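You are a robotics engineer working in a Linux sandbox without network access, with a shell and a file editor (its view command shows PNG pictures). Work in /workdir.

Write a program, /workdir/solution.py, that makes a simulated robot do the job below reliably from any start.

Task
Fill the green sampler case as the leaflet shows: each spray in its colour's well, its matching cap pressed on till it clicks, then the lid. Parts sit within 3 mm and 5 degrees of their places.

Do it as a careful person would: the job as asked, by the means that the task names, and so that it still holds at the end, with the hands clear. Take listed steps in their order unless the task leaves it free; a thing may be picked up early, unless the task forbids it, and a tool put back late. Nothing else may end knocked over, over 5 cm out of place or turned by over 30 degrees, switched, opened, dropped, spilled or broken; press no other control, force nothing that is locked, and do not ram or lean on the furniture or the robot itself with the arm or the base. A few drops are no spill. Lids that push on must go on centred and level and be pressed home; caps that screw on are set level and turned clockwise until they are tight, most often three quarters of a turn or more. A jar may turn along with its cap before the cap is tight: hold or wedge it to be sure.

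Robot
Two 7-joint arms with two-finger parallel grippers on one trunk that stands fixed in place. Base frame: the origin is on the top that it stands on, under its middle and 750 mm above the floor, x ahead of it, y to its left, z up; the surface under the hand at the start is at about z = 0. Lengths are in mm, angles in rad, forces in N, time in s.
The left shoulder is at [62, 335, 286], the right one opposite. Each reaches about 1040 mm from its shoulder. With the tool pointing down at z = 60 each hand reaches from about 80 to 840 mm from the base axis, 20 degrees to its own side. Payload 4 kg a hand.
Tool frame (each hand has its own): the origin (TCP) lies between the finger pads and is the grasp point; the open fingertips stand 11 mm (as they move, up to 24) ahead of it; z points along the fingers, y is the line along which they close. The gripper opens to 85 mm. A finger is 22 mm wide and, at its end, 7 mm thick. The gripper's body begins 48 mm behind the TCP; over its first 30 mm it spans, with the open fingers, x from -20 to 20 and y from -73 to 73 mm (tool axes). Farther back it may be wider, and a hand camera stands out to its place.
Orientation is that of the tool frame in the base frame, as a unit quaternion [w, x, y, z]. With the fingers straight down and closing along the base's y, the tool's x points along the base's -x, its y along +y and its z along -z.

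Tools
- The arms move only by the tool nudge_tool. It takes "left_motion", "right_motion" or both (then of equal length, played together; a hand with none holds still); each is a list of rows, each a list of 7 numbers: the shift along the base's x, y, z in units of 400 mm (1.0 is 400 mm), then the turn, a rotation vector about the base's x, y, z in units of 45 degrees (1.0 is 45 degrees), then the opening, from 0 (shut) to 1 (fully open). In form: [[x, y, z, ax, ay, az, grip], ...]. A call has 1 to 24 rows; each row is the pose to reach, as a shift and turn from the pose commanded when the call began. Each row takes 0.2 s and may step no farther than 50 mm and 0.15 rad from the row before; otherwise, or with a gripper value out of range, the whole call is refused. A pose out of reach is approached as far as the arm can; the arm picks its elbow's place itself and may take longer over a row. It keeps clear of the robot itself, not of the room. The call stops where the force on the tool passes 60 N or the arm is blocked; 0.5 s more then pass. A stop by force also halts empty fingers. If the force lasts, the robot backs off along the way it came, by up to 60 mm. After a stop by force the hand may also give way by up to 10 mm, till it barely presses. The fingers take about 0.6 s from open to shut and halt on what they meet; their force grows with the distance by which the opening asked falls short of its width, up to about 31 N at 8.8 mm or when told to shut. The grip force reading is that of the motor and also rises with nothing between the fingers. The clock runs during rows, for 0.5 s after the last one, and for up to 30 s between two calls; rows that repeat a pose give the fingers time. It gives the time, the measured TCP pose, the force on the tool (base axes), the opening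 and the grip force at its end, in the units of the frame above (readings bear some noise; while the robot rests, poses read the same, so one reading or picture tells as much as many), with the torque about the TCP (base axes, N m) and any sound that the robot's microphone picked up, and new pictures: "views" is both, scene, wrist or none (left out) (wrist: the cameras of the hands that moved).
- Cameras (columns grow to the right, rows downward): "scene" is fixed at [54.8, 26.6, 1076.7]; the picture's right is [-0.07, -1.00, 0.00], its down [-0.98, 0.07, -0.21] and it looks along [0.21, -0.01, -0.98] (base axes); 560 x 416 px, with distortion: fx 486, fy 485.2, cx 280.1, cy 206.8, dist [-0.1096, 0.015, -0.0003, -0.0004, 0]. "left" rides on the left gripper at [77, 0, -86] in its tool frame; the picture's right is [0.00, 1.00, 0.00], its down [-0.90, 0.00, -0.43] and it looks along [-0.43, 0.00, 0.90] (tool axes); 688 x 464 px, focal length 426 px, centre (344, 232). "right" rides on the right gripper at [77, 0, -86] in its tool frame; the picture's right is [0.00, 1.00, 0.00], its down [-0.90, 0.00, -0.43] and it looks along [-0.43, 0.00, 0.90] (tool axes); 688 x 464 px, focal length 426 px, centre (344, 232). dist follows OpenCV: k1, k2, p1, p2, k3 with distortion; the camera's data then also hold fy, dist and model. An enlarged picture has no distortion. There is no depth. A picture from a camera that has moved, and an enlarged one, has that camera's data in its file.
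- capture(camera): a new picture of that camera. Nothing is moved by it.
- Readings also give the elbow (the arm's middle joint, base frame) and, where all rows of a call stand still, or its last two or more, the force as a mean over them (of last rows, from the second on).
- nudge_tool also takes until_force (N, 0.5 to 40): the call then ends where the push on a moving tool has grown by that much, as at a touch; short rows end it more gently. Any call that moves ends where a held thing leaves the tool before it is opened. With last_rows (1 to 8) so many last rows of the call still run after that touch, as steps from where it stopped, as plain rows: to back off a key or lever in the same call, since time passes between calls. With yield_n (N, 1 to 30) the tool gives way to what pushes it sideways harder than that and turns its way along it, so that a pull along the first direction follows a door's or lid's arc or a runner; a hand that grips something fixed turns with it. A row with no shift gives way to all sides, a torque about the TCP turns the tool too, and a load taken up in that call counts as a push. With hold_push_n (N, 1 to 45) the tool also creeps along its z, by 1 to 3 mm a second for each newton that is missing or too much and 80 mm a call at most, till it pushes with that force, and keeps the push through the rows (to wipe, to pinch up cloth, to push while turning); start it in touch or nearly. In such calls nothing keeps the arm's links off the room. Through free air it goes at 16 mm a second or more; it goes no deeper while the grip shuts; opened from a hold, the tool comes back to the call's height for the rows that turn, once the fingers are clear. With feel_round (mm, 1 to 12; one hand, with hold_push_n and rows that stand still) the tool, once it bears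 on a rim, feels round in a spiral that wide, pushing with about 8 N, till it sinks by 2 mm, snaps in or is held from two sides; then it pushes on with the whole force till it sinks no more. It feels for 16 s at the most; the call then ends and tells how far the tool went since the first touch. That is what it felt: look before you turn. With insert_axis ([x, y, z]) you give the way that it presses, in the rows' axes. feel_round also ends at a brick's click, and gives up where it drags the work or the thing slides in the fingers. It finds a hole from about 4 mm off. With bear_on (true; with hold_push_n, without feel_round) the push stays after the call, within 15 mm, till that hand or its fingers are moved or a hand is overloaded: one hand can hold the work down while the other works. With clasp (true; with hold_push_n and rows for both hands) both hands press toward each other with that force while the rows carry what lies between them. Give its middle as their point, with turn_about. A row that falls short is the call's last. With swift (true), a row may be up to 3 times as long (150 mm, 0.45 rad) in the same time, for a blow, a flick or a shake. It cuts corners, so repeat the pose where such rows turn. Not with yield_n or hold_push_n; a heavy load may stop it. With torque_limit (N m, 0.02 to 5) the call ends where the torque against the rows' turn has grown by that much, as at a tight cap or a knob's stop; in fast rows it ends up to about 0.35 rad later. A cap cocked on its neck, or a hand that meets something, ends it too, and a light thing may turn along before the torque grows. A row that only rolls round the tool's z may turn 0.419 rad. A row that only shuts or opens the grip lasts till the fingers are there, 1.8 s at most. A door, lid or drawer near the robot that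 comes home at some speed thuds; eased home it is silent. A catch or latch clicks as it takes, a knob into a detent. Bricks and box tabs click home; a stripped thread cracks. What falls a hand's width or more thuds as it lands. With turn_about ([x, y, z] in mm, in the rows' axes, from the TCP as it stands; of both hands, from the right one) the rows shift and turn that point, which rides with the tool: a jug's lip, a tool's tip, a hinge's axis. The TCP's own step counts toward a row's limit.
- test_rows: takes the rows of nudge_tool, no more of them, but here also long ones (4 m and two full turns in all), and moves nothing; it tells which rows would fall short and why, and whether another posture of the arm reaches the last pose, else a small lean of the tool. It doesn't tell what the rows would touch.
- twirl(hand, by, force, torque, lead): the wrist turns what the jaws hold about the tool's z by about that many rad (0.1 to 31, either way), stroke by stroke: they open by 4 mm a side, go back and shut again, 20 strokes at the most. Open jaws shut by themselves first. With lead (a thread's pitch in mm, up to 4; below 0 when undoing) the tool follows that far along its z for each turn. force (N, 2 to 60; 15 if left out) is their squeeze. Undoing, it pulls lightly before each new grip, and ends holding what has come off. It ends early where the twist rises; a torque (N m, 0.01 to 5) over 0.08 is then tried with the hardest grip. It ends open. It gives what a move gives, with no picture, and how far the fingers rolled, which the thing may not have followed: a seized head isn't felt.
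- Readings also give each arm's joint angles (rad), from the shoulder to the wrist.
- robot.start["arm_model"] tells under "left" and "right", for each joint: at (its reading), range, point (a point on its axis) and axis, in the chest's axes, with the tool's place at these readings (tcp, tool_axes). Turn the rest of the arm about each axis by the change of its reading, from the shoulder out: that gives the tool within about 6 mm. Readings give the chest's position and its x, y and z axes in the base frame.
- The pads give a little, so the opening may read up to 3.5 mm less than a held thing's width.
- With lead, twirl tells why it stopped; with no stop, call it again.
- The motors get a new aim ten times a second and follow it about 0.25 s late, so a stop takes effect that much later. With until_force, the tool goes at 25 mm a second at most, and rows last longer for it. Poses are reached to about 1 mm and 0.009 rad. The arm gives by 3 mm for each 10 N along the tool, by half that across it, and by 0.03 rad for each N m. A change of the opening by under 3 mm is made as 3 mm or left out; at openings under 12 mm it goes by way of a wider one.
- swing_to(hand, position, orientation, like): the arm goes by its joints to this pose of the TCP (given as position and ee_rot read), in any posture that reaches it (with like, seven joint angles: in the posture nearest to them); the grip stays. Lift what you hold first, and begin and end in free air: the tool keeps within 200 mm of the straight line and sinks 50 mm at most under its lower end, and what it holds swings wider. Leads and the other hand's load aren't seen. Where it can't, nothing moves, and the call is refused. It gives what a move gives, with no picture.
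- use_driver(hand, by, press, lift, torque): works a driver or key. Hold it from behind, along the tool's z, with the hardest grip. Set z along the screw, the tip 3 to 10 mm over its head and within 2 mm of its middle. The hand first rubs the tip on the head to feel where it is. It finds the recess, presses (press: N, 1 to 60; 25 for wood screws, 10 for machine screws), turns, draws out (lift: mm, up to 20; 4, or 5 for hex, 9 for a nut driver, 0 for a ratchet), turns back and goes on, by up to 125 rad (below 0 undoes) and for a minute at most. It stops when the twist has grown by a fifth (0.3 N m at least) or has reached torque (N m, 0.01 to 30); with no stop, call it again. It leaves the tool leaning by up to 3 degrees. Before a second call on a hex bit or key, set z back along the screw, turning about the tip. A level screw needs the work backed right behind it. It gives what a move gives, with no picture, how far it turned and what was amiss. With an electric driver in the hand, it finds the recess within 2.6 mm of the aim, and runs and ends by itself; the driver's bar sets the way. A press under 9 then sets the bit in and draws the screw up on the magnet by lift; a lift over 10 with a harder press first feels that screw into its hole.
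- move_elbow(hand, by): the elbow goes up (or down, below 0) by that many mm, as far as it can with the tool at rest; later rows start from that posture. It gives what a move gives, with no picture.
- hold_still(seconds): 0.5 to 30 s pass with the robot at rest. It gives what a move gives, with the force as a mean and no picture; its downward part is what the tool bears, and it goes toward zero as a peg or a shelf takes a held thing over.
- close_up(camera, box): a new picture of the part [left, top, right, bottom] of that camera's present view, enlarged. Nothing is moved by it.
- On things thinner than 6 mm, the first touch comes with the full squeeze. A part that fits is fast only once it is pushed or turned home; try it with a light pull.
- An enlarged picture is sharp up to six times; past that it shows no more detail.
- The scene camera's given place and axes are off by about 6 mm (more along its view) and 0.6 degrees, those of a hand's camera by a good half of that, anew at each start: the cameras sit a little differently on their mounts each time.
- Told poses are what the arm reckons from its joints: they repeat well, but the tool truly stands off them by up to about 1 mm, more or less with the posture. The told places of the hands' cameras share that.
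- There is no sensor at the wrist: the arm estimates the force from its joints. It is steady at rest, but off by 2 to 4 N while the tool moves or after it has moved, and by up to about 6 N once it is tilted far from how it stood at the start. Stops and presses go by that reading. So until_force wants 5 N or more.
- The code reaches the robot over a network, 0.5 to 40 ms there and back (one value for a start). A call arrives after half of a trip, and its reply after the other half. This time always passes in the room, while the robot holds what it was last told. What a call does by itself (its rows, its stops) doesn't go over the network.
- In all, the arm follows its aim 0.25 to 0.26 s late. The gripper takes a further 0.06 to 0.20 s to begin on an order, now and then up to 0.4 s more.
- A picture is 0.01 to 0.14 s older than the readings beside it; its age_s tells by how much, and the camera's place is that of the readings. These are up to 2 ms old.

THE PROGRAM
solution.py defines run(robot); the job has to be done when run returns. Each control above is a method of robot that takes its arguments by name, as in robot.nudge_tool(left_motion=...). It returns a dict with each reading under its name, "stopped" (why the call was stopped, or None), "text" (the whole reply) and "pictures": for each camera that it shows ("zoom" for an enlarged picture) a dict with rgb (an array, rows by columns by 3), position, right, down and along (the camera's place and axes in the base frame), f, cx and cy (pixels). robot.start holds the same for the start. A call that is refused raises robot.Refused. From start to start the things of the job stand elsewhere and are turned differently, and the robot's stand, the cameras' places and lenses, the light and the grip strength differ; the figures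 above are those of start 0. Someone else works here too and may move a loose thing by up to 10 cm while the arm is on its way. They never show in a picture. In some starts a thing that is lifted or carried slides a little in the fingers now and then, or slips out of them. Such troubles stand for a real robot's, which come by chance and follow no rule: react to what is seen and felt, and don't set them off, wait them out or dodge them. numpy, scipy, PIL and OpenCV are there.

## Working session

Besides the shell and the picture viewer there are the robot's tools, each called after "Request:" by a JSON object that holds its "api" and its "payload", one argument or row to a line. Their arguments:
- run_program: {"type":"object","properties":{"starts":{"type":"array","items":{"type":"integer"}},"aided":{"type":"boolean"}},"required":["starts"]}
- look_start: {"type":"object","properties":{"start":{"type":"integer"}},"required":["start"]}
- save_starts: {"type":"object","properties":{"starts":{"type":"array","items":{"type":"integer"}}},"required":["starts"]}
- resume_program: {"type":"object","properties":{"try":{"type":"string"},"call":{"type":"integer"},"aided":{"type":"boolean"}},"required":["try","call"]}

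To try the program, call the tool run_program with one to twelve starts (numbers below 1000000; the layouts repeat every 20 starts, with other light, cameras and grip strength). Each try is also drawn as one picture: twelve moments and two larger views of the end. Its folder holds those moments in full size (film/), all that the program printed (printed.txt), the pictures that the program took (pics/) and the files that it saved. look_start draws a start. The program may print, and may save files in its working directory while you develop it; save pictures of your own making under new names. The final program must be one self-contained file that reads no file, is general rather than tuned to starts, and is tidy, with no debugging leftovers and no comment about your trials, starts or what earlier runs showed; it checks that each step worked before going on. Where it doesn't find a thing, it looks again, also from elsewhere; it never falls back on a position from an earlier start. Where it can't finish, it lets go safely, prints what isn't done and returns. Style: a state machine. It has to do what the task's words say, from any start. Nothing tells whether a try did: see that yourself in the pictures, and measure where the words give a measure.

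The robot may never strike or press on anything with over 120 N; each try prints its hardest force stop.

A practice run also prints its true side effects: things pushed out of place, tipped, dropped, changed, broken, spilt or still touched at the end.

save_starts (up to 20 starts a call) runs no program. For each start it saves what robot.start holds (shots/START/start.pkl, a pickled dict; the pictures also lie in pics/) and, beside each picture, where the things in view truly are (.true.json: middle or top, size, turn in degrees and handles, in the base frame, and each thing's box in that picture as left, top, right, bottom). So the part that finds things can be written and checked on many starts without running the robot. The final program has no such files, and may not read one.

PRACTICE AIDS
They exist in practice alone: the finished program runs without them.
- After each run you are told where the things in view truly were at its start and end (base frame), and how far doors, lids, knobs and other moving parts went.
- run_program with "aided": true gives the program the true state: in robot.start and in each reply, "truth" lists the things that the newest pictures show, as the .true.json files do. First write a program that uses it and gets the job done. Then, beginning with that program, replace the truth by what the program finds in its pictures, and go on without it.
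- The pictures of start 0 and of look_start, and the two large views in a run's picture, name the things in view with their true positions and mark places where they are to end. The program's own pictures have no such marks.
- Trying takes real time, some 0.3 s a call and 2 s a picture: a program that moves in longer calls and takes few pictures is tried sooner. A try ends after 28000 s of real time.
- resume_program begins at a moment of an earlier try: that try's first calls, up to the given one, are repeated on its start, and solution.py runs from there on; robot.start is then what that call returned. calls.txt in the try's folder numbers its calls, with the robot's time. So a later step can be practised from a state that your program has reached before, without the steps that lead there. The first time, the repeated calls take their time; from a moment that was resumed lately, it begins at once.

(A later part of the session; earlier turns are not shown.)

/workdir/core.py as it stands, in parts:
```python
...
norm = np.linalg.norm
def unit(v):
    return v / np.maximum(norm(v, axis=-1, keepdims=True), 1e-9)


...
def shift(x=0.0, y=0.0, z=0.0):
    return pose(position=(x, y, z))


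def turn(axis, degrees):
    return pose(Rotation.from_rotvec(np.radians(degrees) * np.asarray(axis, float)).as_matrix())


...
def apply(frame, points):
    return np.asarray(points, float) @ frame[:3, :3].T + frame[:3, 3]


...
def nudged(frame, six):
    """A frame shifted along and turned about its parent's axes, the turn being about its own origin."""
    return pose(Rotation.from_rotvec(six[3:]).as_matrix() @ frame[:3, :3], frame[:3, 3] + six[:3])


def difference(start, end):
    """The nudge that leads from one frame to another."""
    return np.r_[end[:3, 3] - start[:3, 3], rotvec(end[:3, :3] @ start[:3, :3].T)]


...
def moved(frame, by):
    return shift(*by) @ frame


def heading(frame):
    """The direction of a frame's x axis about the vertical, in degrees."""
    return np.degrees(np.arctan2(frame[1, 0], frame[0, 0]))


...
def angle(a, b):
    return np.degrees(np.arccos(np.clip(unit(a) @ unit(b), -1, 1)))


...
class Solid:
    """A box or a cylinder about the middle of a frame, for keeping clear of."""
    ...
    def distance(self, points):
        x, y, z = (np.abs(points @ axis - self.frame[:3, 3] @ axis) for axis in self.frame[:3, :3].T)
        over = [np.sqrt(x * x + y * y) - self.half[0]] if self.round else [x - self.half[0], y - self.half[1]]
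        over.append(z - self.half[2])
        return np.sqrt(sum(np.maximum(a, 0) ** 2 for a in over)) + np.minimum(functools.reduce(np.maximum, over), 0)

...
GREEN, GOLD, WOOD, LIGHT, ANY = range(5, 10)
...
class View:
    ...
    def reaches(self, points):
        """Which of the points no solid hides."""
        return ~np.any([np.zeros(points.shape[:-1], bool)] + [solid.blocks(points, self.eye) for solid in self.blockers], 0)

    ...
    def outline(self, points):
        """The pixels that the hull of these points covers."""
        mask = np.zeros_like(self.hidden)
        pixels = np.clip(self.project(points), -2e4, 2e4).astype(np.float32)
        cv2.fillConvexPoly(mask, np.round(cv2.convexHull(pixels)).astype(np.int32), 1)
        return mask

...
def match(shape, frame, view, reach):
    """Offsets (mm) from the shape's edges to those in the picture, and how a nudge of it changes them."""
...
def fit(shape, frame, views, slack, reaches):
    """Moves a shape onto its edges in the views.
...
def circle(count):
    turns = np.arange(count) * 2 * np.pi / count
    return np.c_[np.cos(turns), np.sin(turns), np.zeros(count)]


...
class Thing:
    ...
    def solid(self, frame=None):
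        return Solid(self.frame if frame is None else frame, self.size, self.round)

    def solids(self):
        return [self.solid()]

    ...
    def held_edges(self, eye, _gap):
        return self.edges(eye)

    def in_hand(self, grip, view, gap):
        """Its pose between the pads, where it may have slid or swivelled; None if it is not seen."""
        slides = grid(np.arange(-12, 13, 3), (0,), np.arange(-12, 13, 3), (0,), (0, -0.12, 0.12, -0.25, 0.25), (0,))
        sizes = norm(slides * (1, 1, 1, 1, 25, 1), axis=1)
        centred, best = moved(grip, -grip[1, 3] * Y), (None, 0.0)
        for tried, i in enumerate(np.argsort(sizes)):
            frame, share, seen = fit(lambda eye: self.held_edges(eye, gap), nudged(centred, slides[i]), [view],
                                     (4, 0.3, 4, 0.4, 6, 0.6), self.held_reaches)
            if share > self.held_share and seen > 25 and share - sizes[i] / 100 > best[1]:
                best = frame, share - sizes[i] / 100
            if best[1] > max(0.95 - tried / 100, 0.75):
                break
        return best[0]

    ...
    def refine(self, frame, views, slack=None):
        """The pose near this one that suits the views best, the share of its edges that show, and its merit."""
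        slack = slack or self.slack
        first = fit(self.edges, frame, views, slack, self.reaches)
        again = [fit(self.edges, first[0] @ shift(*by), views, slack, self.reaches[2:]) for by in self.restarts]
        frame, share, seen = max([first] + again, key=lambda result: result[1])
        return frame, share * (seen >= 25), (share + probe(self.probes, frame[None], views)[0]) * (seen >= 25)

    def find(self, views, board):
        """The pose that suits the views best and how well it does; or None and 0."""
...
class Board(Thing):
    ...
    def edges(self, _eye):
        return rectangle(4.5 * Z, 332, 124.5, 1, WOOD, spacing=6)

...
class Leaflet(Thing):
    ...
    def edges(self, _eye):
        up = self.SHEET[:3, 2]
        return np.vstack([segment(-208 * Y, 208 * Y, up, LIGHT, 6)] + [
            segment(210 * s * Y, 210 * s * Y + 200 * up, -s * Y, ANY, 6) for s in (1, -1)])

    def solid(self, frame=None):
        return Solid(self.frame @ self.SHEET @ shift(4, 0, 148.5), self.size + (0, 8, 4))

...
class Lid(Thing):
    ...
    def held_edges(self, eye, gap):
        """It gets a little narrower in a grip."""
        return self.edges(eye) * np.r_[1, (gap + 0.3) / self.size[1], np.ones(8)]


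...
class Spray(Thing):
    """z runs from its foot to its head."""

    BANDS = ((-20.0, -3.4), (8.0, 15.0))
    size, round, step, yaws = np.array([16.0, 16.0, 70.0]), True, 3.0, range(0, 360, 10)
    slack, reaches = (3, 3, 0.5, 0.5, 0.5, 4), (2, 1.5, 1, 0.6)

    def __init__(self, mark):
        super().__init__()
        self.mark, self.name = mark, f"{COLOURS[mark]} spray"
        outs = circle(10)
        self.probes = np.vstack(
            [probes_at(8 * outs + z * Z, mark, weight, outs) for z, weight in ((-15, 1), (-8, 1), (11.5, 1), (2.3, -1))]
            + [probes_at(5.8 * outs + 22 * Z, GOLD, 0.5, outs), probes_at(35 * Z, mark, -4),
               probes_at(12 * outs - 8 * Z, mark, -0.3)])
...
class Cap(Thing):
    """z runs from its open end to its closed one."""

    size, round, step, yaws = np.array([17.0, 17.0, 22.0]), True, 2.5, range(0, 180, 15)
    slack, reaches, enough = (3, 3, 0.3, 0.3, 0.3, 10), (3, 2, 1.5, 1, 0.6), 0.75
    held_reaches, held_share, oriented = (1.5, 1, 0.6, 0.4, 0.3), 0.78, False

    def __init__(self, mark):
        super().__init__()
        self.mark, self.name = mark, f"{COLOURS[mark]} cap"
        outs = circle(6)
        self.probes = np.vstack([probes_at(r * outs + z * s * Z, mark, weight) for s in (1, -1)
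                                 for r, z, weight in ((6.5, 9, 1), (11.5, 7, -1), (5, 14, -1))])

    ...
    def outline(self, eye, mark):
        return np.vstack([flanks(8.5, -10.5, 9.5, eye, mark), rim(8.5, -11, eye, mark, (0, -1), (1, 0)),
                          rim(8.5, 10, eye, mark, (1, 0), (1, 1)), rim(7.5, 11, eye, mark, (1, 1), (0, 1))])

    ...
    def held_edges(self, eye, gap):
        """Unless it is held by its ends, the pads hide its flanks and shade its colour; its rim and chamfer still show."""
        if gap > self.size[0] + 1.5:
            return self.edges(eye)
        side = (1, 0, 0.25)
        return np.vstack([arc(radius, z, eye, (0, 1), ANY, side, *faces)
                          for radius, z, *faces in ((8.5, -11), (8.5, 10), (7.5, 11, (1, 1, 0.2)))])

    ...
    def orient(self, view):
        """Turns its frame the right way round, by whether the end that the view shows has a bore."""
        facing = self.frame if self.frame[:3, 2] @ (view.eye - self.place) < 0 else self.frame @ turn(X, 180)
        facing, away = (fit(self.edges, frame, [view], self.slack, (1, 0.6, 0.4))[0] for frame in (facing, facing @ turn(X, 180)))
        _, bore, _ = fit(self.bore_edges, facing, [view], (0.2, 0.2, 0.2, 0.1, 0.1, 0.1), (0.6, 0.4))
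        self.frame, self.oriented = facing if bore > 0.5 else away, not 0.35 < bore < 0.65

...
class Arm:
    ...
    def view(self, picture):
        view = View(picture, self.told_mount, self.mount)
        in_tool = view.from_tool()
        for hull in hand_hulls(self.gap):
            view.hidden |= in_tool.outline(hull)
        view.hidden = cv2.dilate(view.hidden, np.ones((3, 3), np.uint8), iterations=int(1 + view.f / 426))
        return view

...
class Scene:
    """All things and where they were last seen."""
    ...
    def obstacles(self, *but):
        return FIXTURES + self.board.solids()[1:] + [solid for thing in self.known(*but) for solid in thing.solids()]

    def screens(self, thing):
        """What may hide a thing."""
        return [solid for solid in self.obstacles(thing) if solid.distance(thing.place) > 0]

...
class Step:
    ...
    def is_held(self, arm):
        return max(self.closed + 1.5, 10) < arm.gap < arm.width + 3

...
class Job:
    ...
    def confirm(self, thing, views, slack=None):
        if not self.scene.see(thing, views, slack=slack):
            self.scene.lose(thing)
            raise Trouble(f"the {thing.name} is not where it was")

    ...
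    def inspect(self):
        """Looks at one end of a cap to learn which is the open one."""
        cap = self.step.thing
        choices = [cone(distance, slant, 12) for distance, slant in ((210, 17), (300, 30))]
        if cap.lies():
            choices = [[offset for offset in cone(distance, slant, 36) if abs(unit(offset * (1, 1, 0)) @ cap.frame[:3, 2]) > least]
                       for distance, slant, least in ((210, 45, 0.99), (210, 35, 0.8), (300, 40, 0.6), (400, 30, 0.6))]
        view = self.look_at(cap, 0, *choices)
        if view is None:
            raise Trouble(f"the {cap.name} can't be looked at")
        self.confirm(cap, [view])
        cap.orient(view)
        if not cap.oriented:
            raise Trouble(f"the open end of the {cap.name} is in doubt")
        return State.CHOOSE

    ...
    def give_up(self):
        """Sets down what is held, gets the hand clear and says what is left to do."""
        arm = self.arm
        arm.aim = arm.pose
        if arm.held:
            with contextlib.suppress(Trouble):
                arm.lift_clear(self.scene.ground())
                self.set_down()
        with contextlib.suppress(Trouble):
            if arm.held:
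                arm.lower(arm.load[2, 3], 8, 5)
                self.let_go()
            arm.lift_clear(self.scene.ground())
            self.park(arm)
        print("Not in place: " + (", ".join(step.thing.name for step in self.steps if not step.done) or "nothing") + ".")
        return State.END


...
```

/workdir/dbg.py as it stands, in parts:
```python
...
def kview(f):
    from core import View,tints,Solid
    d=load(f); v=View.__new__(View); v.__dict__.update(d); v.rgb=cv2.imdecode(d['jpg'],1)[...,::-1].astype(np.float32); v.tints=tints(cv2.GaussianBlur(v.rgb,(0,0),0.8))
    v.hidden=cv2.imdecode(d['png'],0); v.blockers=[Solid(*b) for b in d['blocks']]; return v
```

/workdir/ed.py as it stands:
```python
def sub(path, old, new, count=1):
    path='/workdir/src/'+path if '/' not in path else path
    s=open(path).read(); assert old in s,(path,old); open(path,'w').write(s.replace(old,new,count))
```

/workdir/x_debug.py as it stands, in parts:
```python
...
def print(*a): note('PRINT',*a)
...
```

View /workdir/my/m.png

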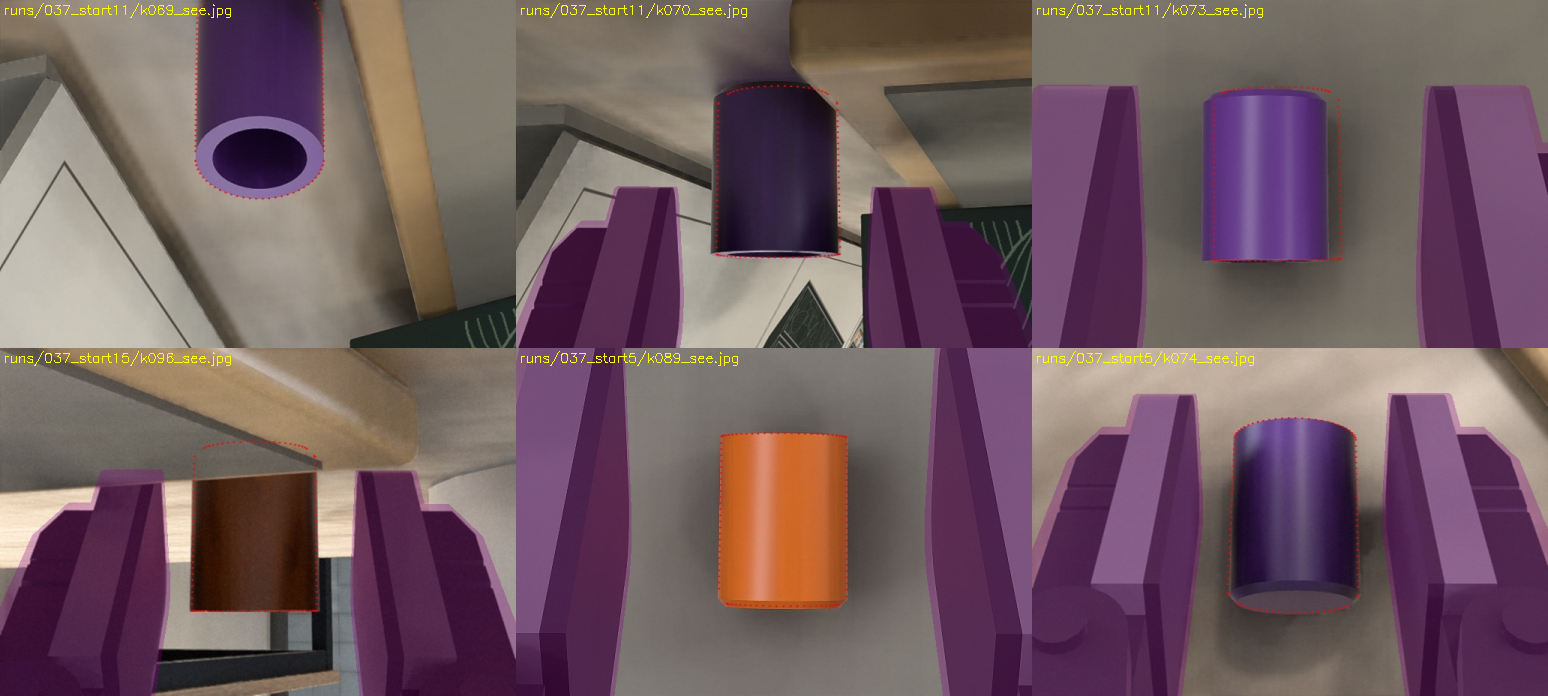

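```bash
cd /workdir && python3 - <<'E'
from ed import sub
sub('d_things.py','''        again = [fit(self.edges, first[0] @ shift(*by), views, slack, self.reaches[2:]) for by in self.restarts]
''','''        again = [fit(self.edges, moved(start, apply(turn(Z, heading(start)), (*by, 0))), views, slack, self.reaches[2:])
                 for start in (frame, first[0]) for by in self.restarts if first[1] < 0.95]
''')
sub('d_things.py','''    slack, reaches = (3, 3, 0.5, 0.5, 0.5, 4), (2, 1.5, 1, 0.6)
''','''    slack, reaches, restarts = (3, 3, 0.5, 0.5, 0.5, 4), (2, 1.5, 1, 0.6), 2 * circle(4)[:, :2]
''')
sub('d_things.py','''    slack, reaches, enough = (3, 3, 0.3, 0.3, 0.3, 10), (3, 2, 1.5, 1, 0.6), 0.75
''','''    slack, reaches, restarts, enough = (3, 3, 0.3, 0.3, 0.3, 10), (3, 2, 1, 0.6, 0.6), 2 * circle(4)[:, :2], 0.75
''')
sub('d_things.py','''        for tried, i in enumerate(np.argsort(sizes)):
            frame, share, seen = fit(lambda eye: self.held_edges(eye, gap), nudged(centred, slides[i]), [view],
                                     (4, 0.3, 4, 0.4, 6, 0.6), self.held_reaches)
''','''        order = np.argsort(sizes)
        for tried, i in enumerate([order[0], *order]):
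            frame, share, seen = fit(lambda eye: self.held_edges(eye, gap), nudged(centred, slides[i]), [view],
                                     (4, 0.3, 4, 0.4, 6, 0.6), self.held_reaches if tried else self.held_reaches[-2:] * 2)
''')
sub('d_things.py','''        """Unless it is held by its ends, the pads hide its flanks and shade its colour; its rim and chamfer still show."""
        if gap > self.size[0] + 1.5:
            return self.edges(eye)
''','''        """The pads shade its colour and mostly hide its flanks; its rim and chamfer still show."""
        if gap > self.size[0] + 1.5 or abs(unit(eye)[2]) > 0.85:
            return self.outline(eye, ANY)
''')
sub('d_things.py','''        self.frame, self.oriented = facing if bore > 0.5 else away, not 0.35 < bore < 0.65''',
'''        self.frame = facing if bore > 0.5 else away
        self.oriented = angle(facing[:3, 2], self.place - view.eye) < 75 and not 0.35 < bore < 0.65''')
sub('d_things.py','''    def solids(self):
        return [self.solid()] + [Solid(shift(*ring)''','''    def screen(self):
        """What it hides behind it, without the things that lie on it."""
        return self.solid(moved(self.frame, -2 * Z))

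    def solids(self):
        return [self.solid()] + [Solid(shift(*ring)''')
sub('f_scene.py','''self.obstacles(thing) if solid.distance(thing.place) > 0]''','''self.obstacles(thing) + [self.board.screen()] if solid.distance(thing.place) > 0]''')
sub('i_job.py','''        self.confirm(cap, [view])
        cap.orient(view)''','''        frame, _ = cap.find([view], self.scene.board)
        cap.frame = cap.frame if frame is None else frame
        self.confirm(cap, [view])
        cap.orient(view)''')
sub('i_job.py','''        if arm.held:
            with contextlib.suppress(Trouble):
                arm.lift_clear''','''        if arm.held and not self.step.is_held(arm):
            arm.held = None
        if arm.held:
            with contextlib.suppress(Trouble):
                arm.lift_clear''')
E
./build.sh; cat > t_held.py <<'E'
import re,glob,sys,numpy as np
from core import *
from dbg import kview
np.set_printoptions(precision=1,suppress=True,linewidth=200)
sc=Scene(); T={t.name:t for t in sc.parts}
rows=[]
for lg in sorted(glob.glob('runs/03[6-9]_*/log.txt')):
    for l in open(lg):
        m=re.match(r'\d+ (PICK|PLACE|SET_DOWN) (.*) #',l)
        if m: name=m[2]
        m=re.match(r'\d+ +(grip|NOGRIP) (\S+) (\S+) \[(.*?)\] (\S+) err \[(.*?)\] (k\d+)',l)
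        if m: rows.append((glob.glob(lg[:-7]+m[7]+'*.pkl')[0],name,float(m[2]),np.array(m[4].split(),float),float(m[5]),np.array(m[6].split(),float)))
out=[]
for f,name,sh,d,gap,err in rows[int(sys.argv[1])::2]:
    v=kview(f); th=T[name]; F=v.frame
    g=th.in_hand(nudged(F,-d/np.r_[1,1,1,57.3,57.3,57.3]),v,gap)
    if g is None: print(f[5:22],f[-13:-9],name,'NONE'); continue
    e=err+v.tool[:3,:3]@(g[:3,3]-F[:3,3]); out.append((norm(err),norm(e)))
    if norm(e-err)>0.7 or norm(e)>3.5: print(f[5:17],f[-13:-9],name,sh,err,'->',e,(difference(F,g)*57.3)[3:])
np.set_printoptions(precision=2);print(np.percentile(out,[10,50,90,98],axis=0).T)
E
(python3 t_caps.py 0 > my/p1.txt & python3 t_caps.py 1 > my/p2.txt; wait; cat my/p1.txt my/p2.txt | cut -c1-130); (python3 t_held.py 0 > my/p1.txt & python3 t_held.py 1 > my/p2.txt; wait; cat my/p1.txt my/p2.txt)
```

```text
037_start10/k054_ k054 VERIFY yellow 1.0 1.46 [-0.4 -1.1 -0.7] -> 0.98 1.44 [-0.4 -1.1 -0.7] off [0.46, 0.71]
037_start11/k042_ k042 INSPECT yellow 0.94 1.35 [1.9 2.4 0. ] -> 0.95 1.36 [ 1.9  2.4 -0. ] off [0.04, 0.02]
037_start11/k054_ k054 VERIFY yellow 1.0 1.44 [ 0.7 -0.1 -0.5] -> 1.0 1.45 [ 0.7 -0.1 -0.5] off [0.41, 0.6]
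037_start11/k070_ k070 PICK purple 0.51 1.14 [ 1.   3.6 -1. ] -> 0.51 1.08 [ 0.5  0.  -0.8] off [0.37, 0.59]
037_start11/k106_ k106 VERIFY orange 0.85 1.28 [-0.2 -1.6 -1.6] -> 0.9 1.33 [-0.2 -1.6 -1.6] off [0.47, 0.71]
037_start15/k061_ k061 SET_DOWN pink 1.0 1.49 [-2.1 -1.6 -0.1] -> 1.0 1.49 [-2.1 -1.6 -0.1] off [0.3, 0.46]
037_start15/k081_ k081 VERIFY purple 1.0 1.49 [ 0.  -1.  -0.9] -> 1.0 1.49 [ 0.1 -1.1 -0.9] off [0.3, 0.66]
037_start15/k089_ k089 VERIFY blue 0.72 1.18 [-1.7 -1.5 -2.3] -> 0.86 1.18 [-1.2 -0.7 -0.7] off [0.41, 0.64]
037_start15/k096_ k096 PICK orange 0.54 0.8 [-5.5  2.6 -0.1] -> 0.59 0.86 [-1.9  0.8 -0.1] off [0.42, 0.71]
037_start15/k100_ k100 PICK orange 0.89 1.58 [-2.5 -0.8  0.4] -> 0.95 1.64 [-2.5 -0.8  0.5] off [0.01, -0.08]
037_start15/k105_ k105 VERIFY orange 0.94 1.34 [-0.1 -1.9 -1.2] -> 0.97 1.32 [-0.1 -2.  -1.3] off [0.4, 0.61]
037_start5/k066_s k066 VERIFY pink 1.0 1.52 [-1.1  0.2 -1. ] -> 1.0 1.52 [-1.5  0.3 -1.2] off [0.29, 0.66]
037_start5/k074_s k074 PICK purple 0.44 0.93 [-0.4 -0.6 -1.4] -> 0.68 1.17 [-0.3 -0.6 -1.2] off [0.12, 0.03]
037_start5/k090_s k090 PICK orange 0.75 1.48 [-0.6 -3.3 -0.8] -> 0.76 1.49 [-0.6 -3.3 -0.8] off [0.02, -0.04]
037_start8/k063_s k063 INSPECT purple 0.57 0.89 [-1.2 -1.1 -2.5] -> 0.66 0.98 [-0.9 -0.8 -2.3] off [0.08, 0.2]
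037_start8/k072_s k072 INSPECT purple 0.47 0.71 [ 0.7 -0.6 -0.1] -> 0.69 0.93 [ 0.7 -0.6 -0. ] off [0.03, 0.0]
037_start8/k088_s k088 SET_DOWN purple 0.0 -0.02 [-59.   32.    7.5] -> 0.0 -0.02 [-59.   32.    7.5] off [0.0, -0.05]
[[ 0.47  0.74  0.14  0.67  0.96  0.19  0.   -0.09]
 [ 0.55  0.99  0.32  0.75  1.15  0.37  0.   -0.07]
 [ 0.98  1.41  0.92  0.98  1.47  0.89  0.24  0.12]
 [ 1.    1.69  1.99  1.    1.7   1.69  0.36  0.51]
 [ 1.    1.73  3.34  1.    1.73  2.63  0.45  0.68]]
037_start10/k057_ k057 PICK pink 1.0 1.41 [-0.3 -1.3 -0.9] -> 1.0 1.4 [-0.3 -1.3 -0.9] off [0.31, 0.65]
037_start10/k109_ k109 VERIFY orange 0.73 1.22 [-0.   0.  -1.1] -> 0.87 1.35 [-0.  -0.  -1.1] off [0.44, 0.79]
037_start11/k057_ k057 PICK pink 1.0 1.39 [ 0.8  0.1 -2. ] -> 1.0 1.38 [ 0.8  0.1 -2. ] off [0.26, 0.62]
037_start11/k073_ k073 SET_DOWN purple 0.34 0.99 [-1.9 -0.1  0.4] -> 0.39 1.04 [-1.8 -0.   0.4] off [0.0, -0.05]
037_start11/k093_ k093 VERIFY blue 1.0 1.57 [-0.5 -0.3 -1.3] -> 1.0 1.56 [-0.6 -0.2 -1.2] off [0.41, 0.75]
037_start14/k088_ k088 VERIFY blue 0.98 1.5 [-0.5 -1.  -1.1] -> 0.98 1.5 [-0.1 -0.5 -0.8] off [0.32, 0.67]
037_start3/k074_s k074 VERIFY purple 1.0 1.36 [ 0.   0.3 -0.8] -> 1.0 1.36 [ 0.   0.3 -0.8] off [0.36, 0.65]
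037_start3/k090_s k090 PICK orange 0.0 -0.02 [ 88.3 -30.4  -0.8] -> 0.06 0.03 [ 87.3 -28.7  -0.8] off [0.07, 0.03]
037_start5/k069_s k069 PICK purple 0.0 -0.02 [-59.2  27.2  -1.1] -> 0.03 0.0 [-60.9  28.7  -1.1] off [0.08, -0.03]
037_start5/k079_s k079 VERIFY purple 0.99 1.51 [-0.7 -0.3 -0.8] -> 0.99 1.51 [-0.7 -0.3 -0.8] off [0.32, 0.63]
037_start5/k081_s k081 PICK blue 0.87 1.6 [ 0.9 -2.6 -0.8] -> 0.87 1.6 [ 0.9 -2.6 -0.7] off [0.0, -0.08]
037_start5/k087_s k087 VERIFY blue 0.99 1.62 [-2.3  0.6  0.1] -> 1.0 1.63 [-1.1  0.4  0.5] off [0.36, 0.72]
037_start5/k089_s k089 PICK orange 0.76 1.49 [-1.  -3.1 -1. ] -> 0.81 1.54 [-1.3 -2.9 -1. ] off [0.0, -0.07]
037_start6/k056_s k056 PICK pink 0.0 -0.02 [74.1 31.4 -1. ] -> 0.01 -0.02 [72.3 33.8 -1. ] off [0.03, -0.04]
037_start6/k080_s k080 VERIFY blue 0.84 1.12 [-0.1 -1.  -1.1] -> 0.92 1.21 [-0.1 -0.8 -1. ] off [0.39, 0.67]
037_start8/k064_s k064 PICK purple 0.17 0.44 [-3.7 -1.1 -2.4] -> 0.2 0.47 [-6.2 -1.  -2.4] off [0.0, -0.0]
037_start8/k074_s k074 INSPECT purple 0.47 0.71 [ 0.8 -0.9 -0.1] -> 0.69 0.92 [ 0.8 -0.8  0. ] off [0.0, -0.0]
037_start8/k080_s k080 PICK purple 0.49 0.7 [ 0.5 -0.5 -1.2] -> 0.75 0.91 [ 0.4 -0.5 -1.3] off [0.12, 0.06]
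037_start8/k086_s k086 PICK purple 0.45 0.94 [-5.8 -6.3 -0.5] -> 0.46 0.89 [-3.3 -3.6 -0.3] off [0.26, 0.38]
[[ 0.45  0.71  0.14  0.57  0.91  0.14  0.   -0.1 ]
 [ 0.56  1.    0.3   0.78  1.17  0.31  0.   -0.07]
 [ 0.98  1.4   0.81  0.99  1.49  0.77  0.19  0.08]
 [ 1.    1.69  1.91  1.    1.69  1.88  0.35  0.55]
 [ 1.    1.73  3.02  1.    1.73  2.98  0.42  0.7 ]]
036_start1/k k080 blue cap 0.79 [-4.8  2.7 -2.2] -> [ 0.8 -0.6 -0.6] [ 0.2  0.1 -0.3]
036_start8/k061_g k061 pink cap NONE
036_start8/k065_g k065 pink cap NONE
036_start8/k k069 pink cap 0.69 [1.2 4.  3.2] -> [ 3.8 15.5  8.4] [ 0.1 -0.9 -0. ]
036_start8/k073_g k073 pink cap NONE
037_start14/ k080 blue cap 1.0 [-0.8 -0.  -7.6] -> [-0.4 -0.2 -1.3] [ 0.2 -0.   0.1]
037_start15/ k018 pink spray 0.81 [-3.9 -0.8 -2.3] -> [-1.9 -0.6 -1.1] [ 0.2 -1.2 -0.2]
037_start5/k k083 blue cap 1.0 [ 0.4 -2.   3. ] -> [ 0.4 -2.   3. ] [-0.  0.  0.]
037_start6/k k084 orange cap 0.0 [ 0.5 -1.  -1.6] -> [-0.7 -0.3 -1.2] [-0.2 -0.4 -0.4]
037_start6/k k086 orange cap 1.0 [ 1.2 -3.2 -0.1] -> [-0.6  0.2 -0.6] [-0.1  6.3 -0.4]
037_start6/k k093 orange cap 0.84 [-4.5  3.   0.6] -> [ 0.2  0.1 -0.9] [ 0.1 -1.4 -0.2]
037_start6/k k097 orange cap 0.98 [-1.9 -0.1 -0.6] -> [-0.4 -0.5 -0.7] [-0.3 -0.3  0.5]
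[[0.7  1.27 2.24 3.72]
 [0.68 1.24 2.1  2.93]]
036_start5/k k069 pink cap 1.0 [-0.9  0.7  2.2] -> [-0.4 -0.   0.7] [ 0. -0. -0.]
036_start8/k058_g k058 pink cap NONE
036_start8/k062_g k062 pink cap NONE
036_start8/k066_g k066 pink cap NONE
036_start8/k070_g k070 pink cap NONE
037_start10/ k071 purple cap 1.0 [-0.  -0.4 -0.2] -> [-0.2  0.3 -1. ] [ 0.  -0.6 -0. ]
037_start14/ k079 blue cap 0.88 [-1.6 -0.4 -1.3] -> [-1.6 -0.4  0.1] [ 0.  -0.  -0.1]
037_start3/k k078 blue cap 1.0 [-1.3  1.5 -0.7] -> [-0.5  1.  -0.5] [0.1 0.1 0.2]
037_start6/k k036 orange spray 0.86 [-2.8  0.9 -2.5] -> [-2.8  0.9 -2.5] [-0. -0. -0.]
037_start6/k k085 orange cap 0.0 [ 0.5 -0.9 -1.6] -> [-0.7 -0.2 -1.2] [-0.2 -0.3 -0.4]
[[0.64 1.18 2.18 2.59]
 [0.65 1.18 2.16 2.59]]
```

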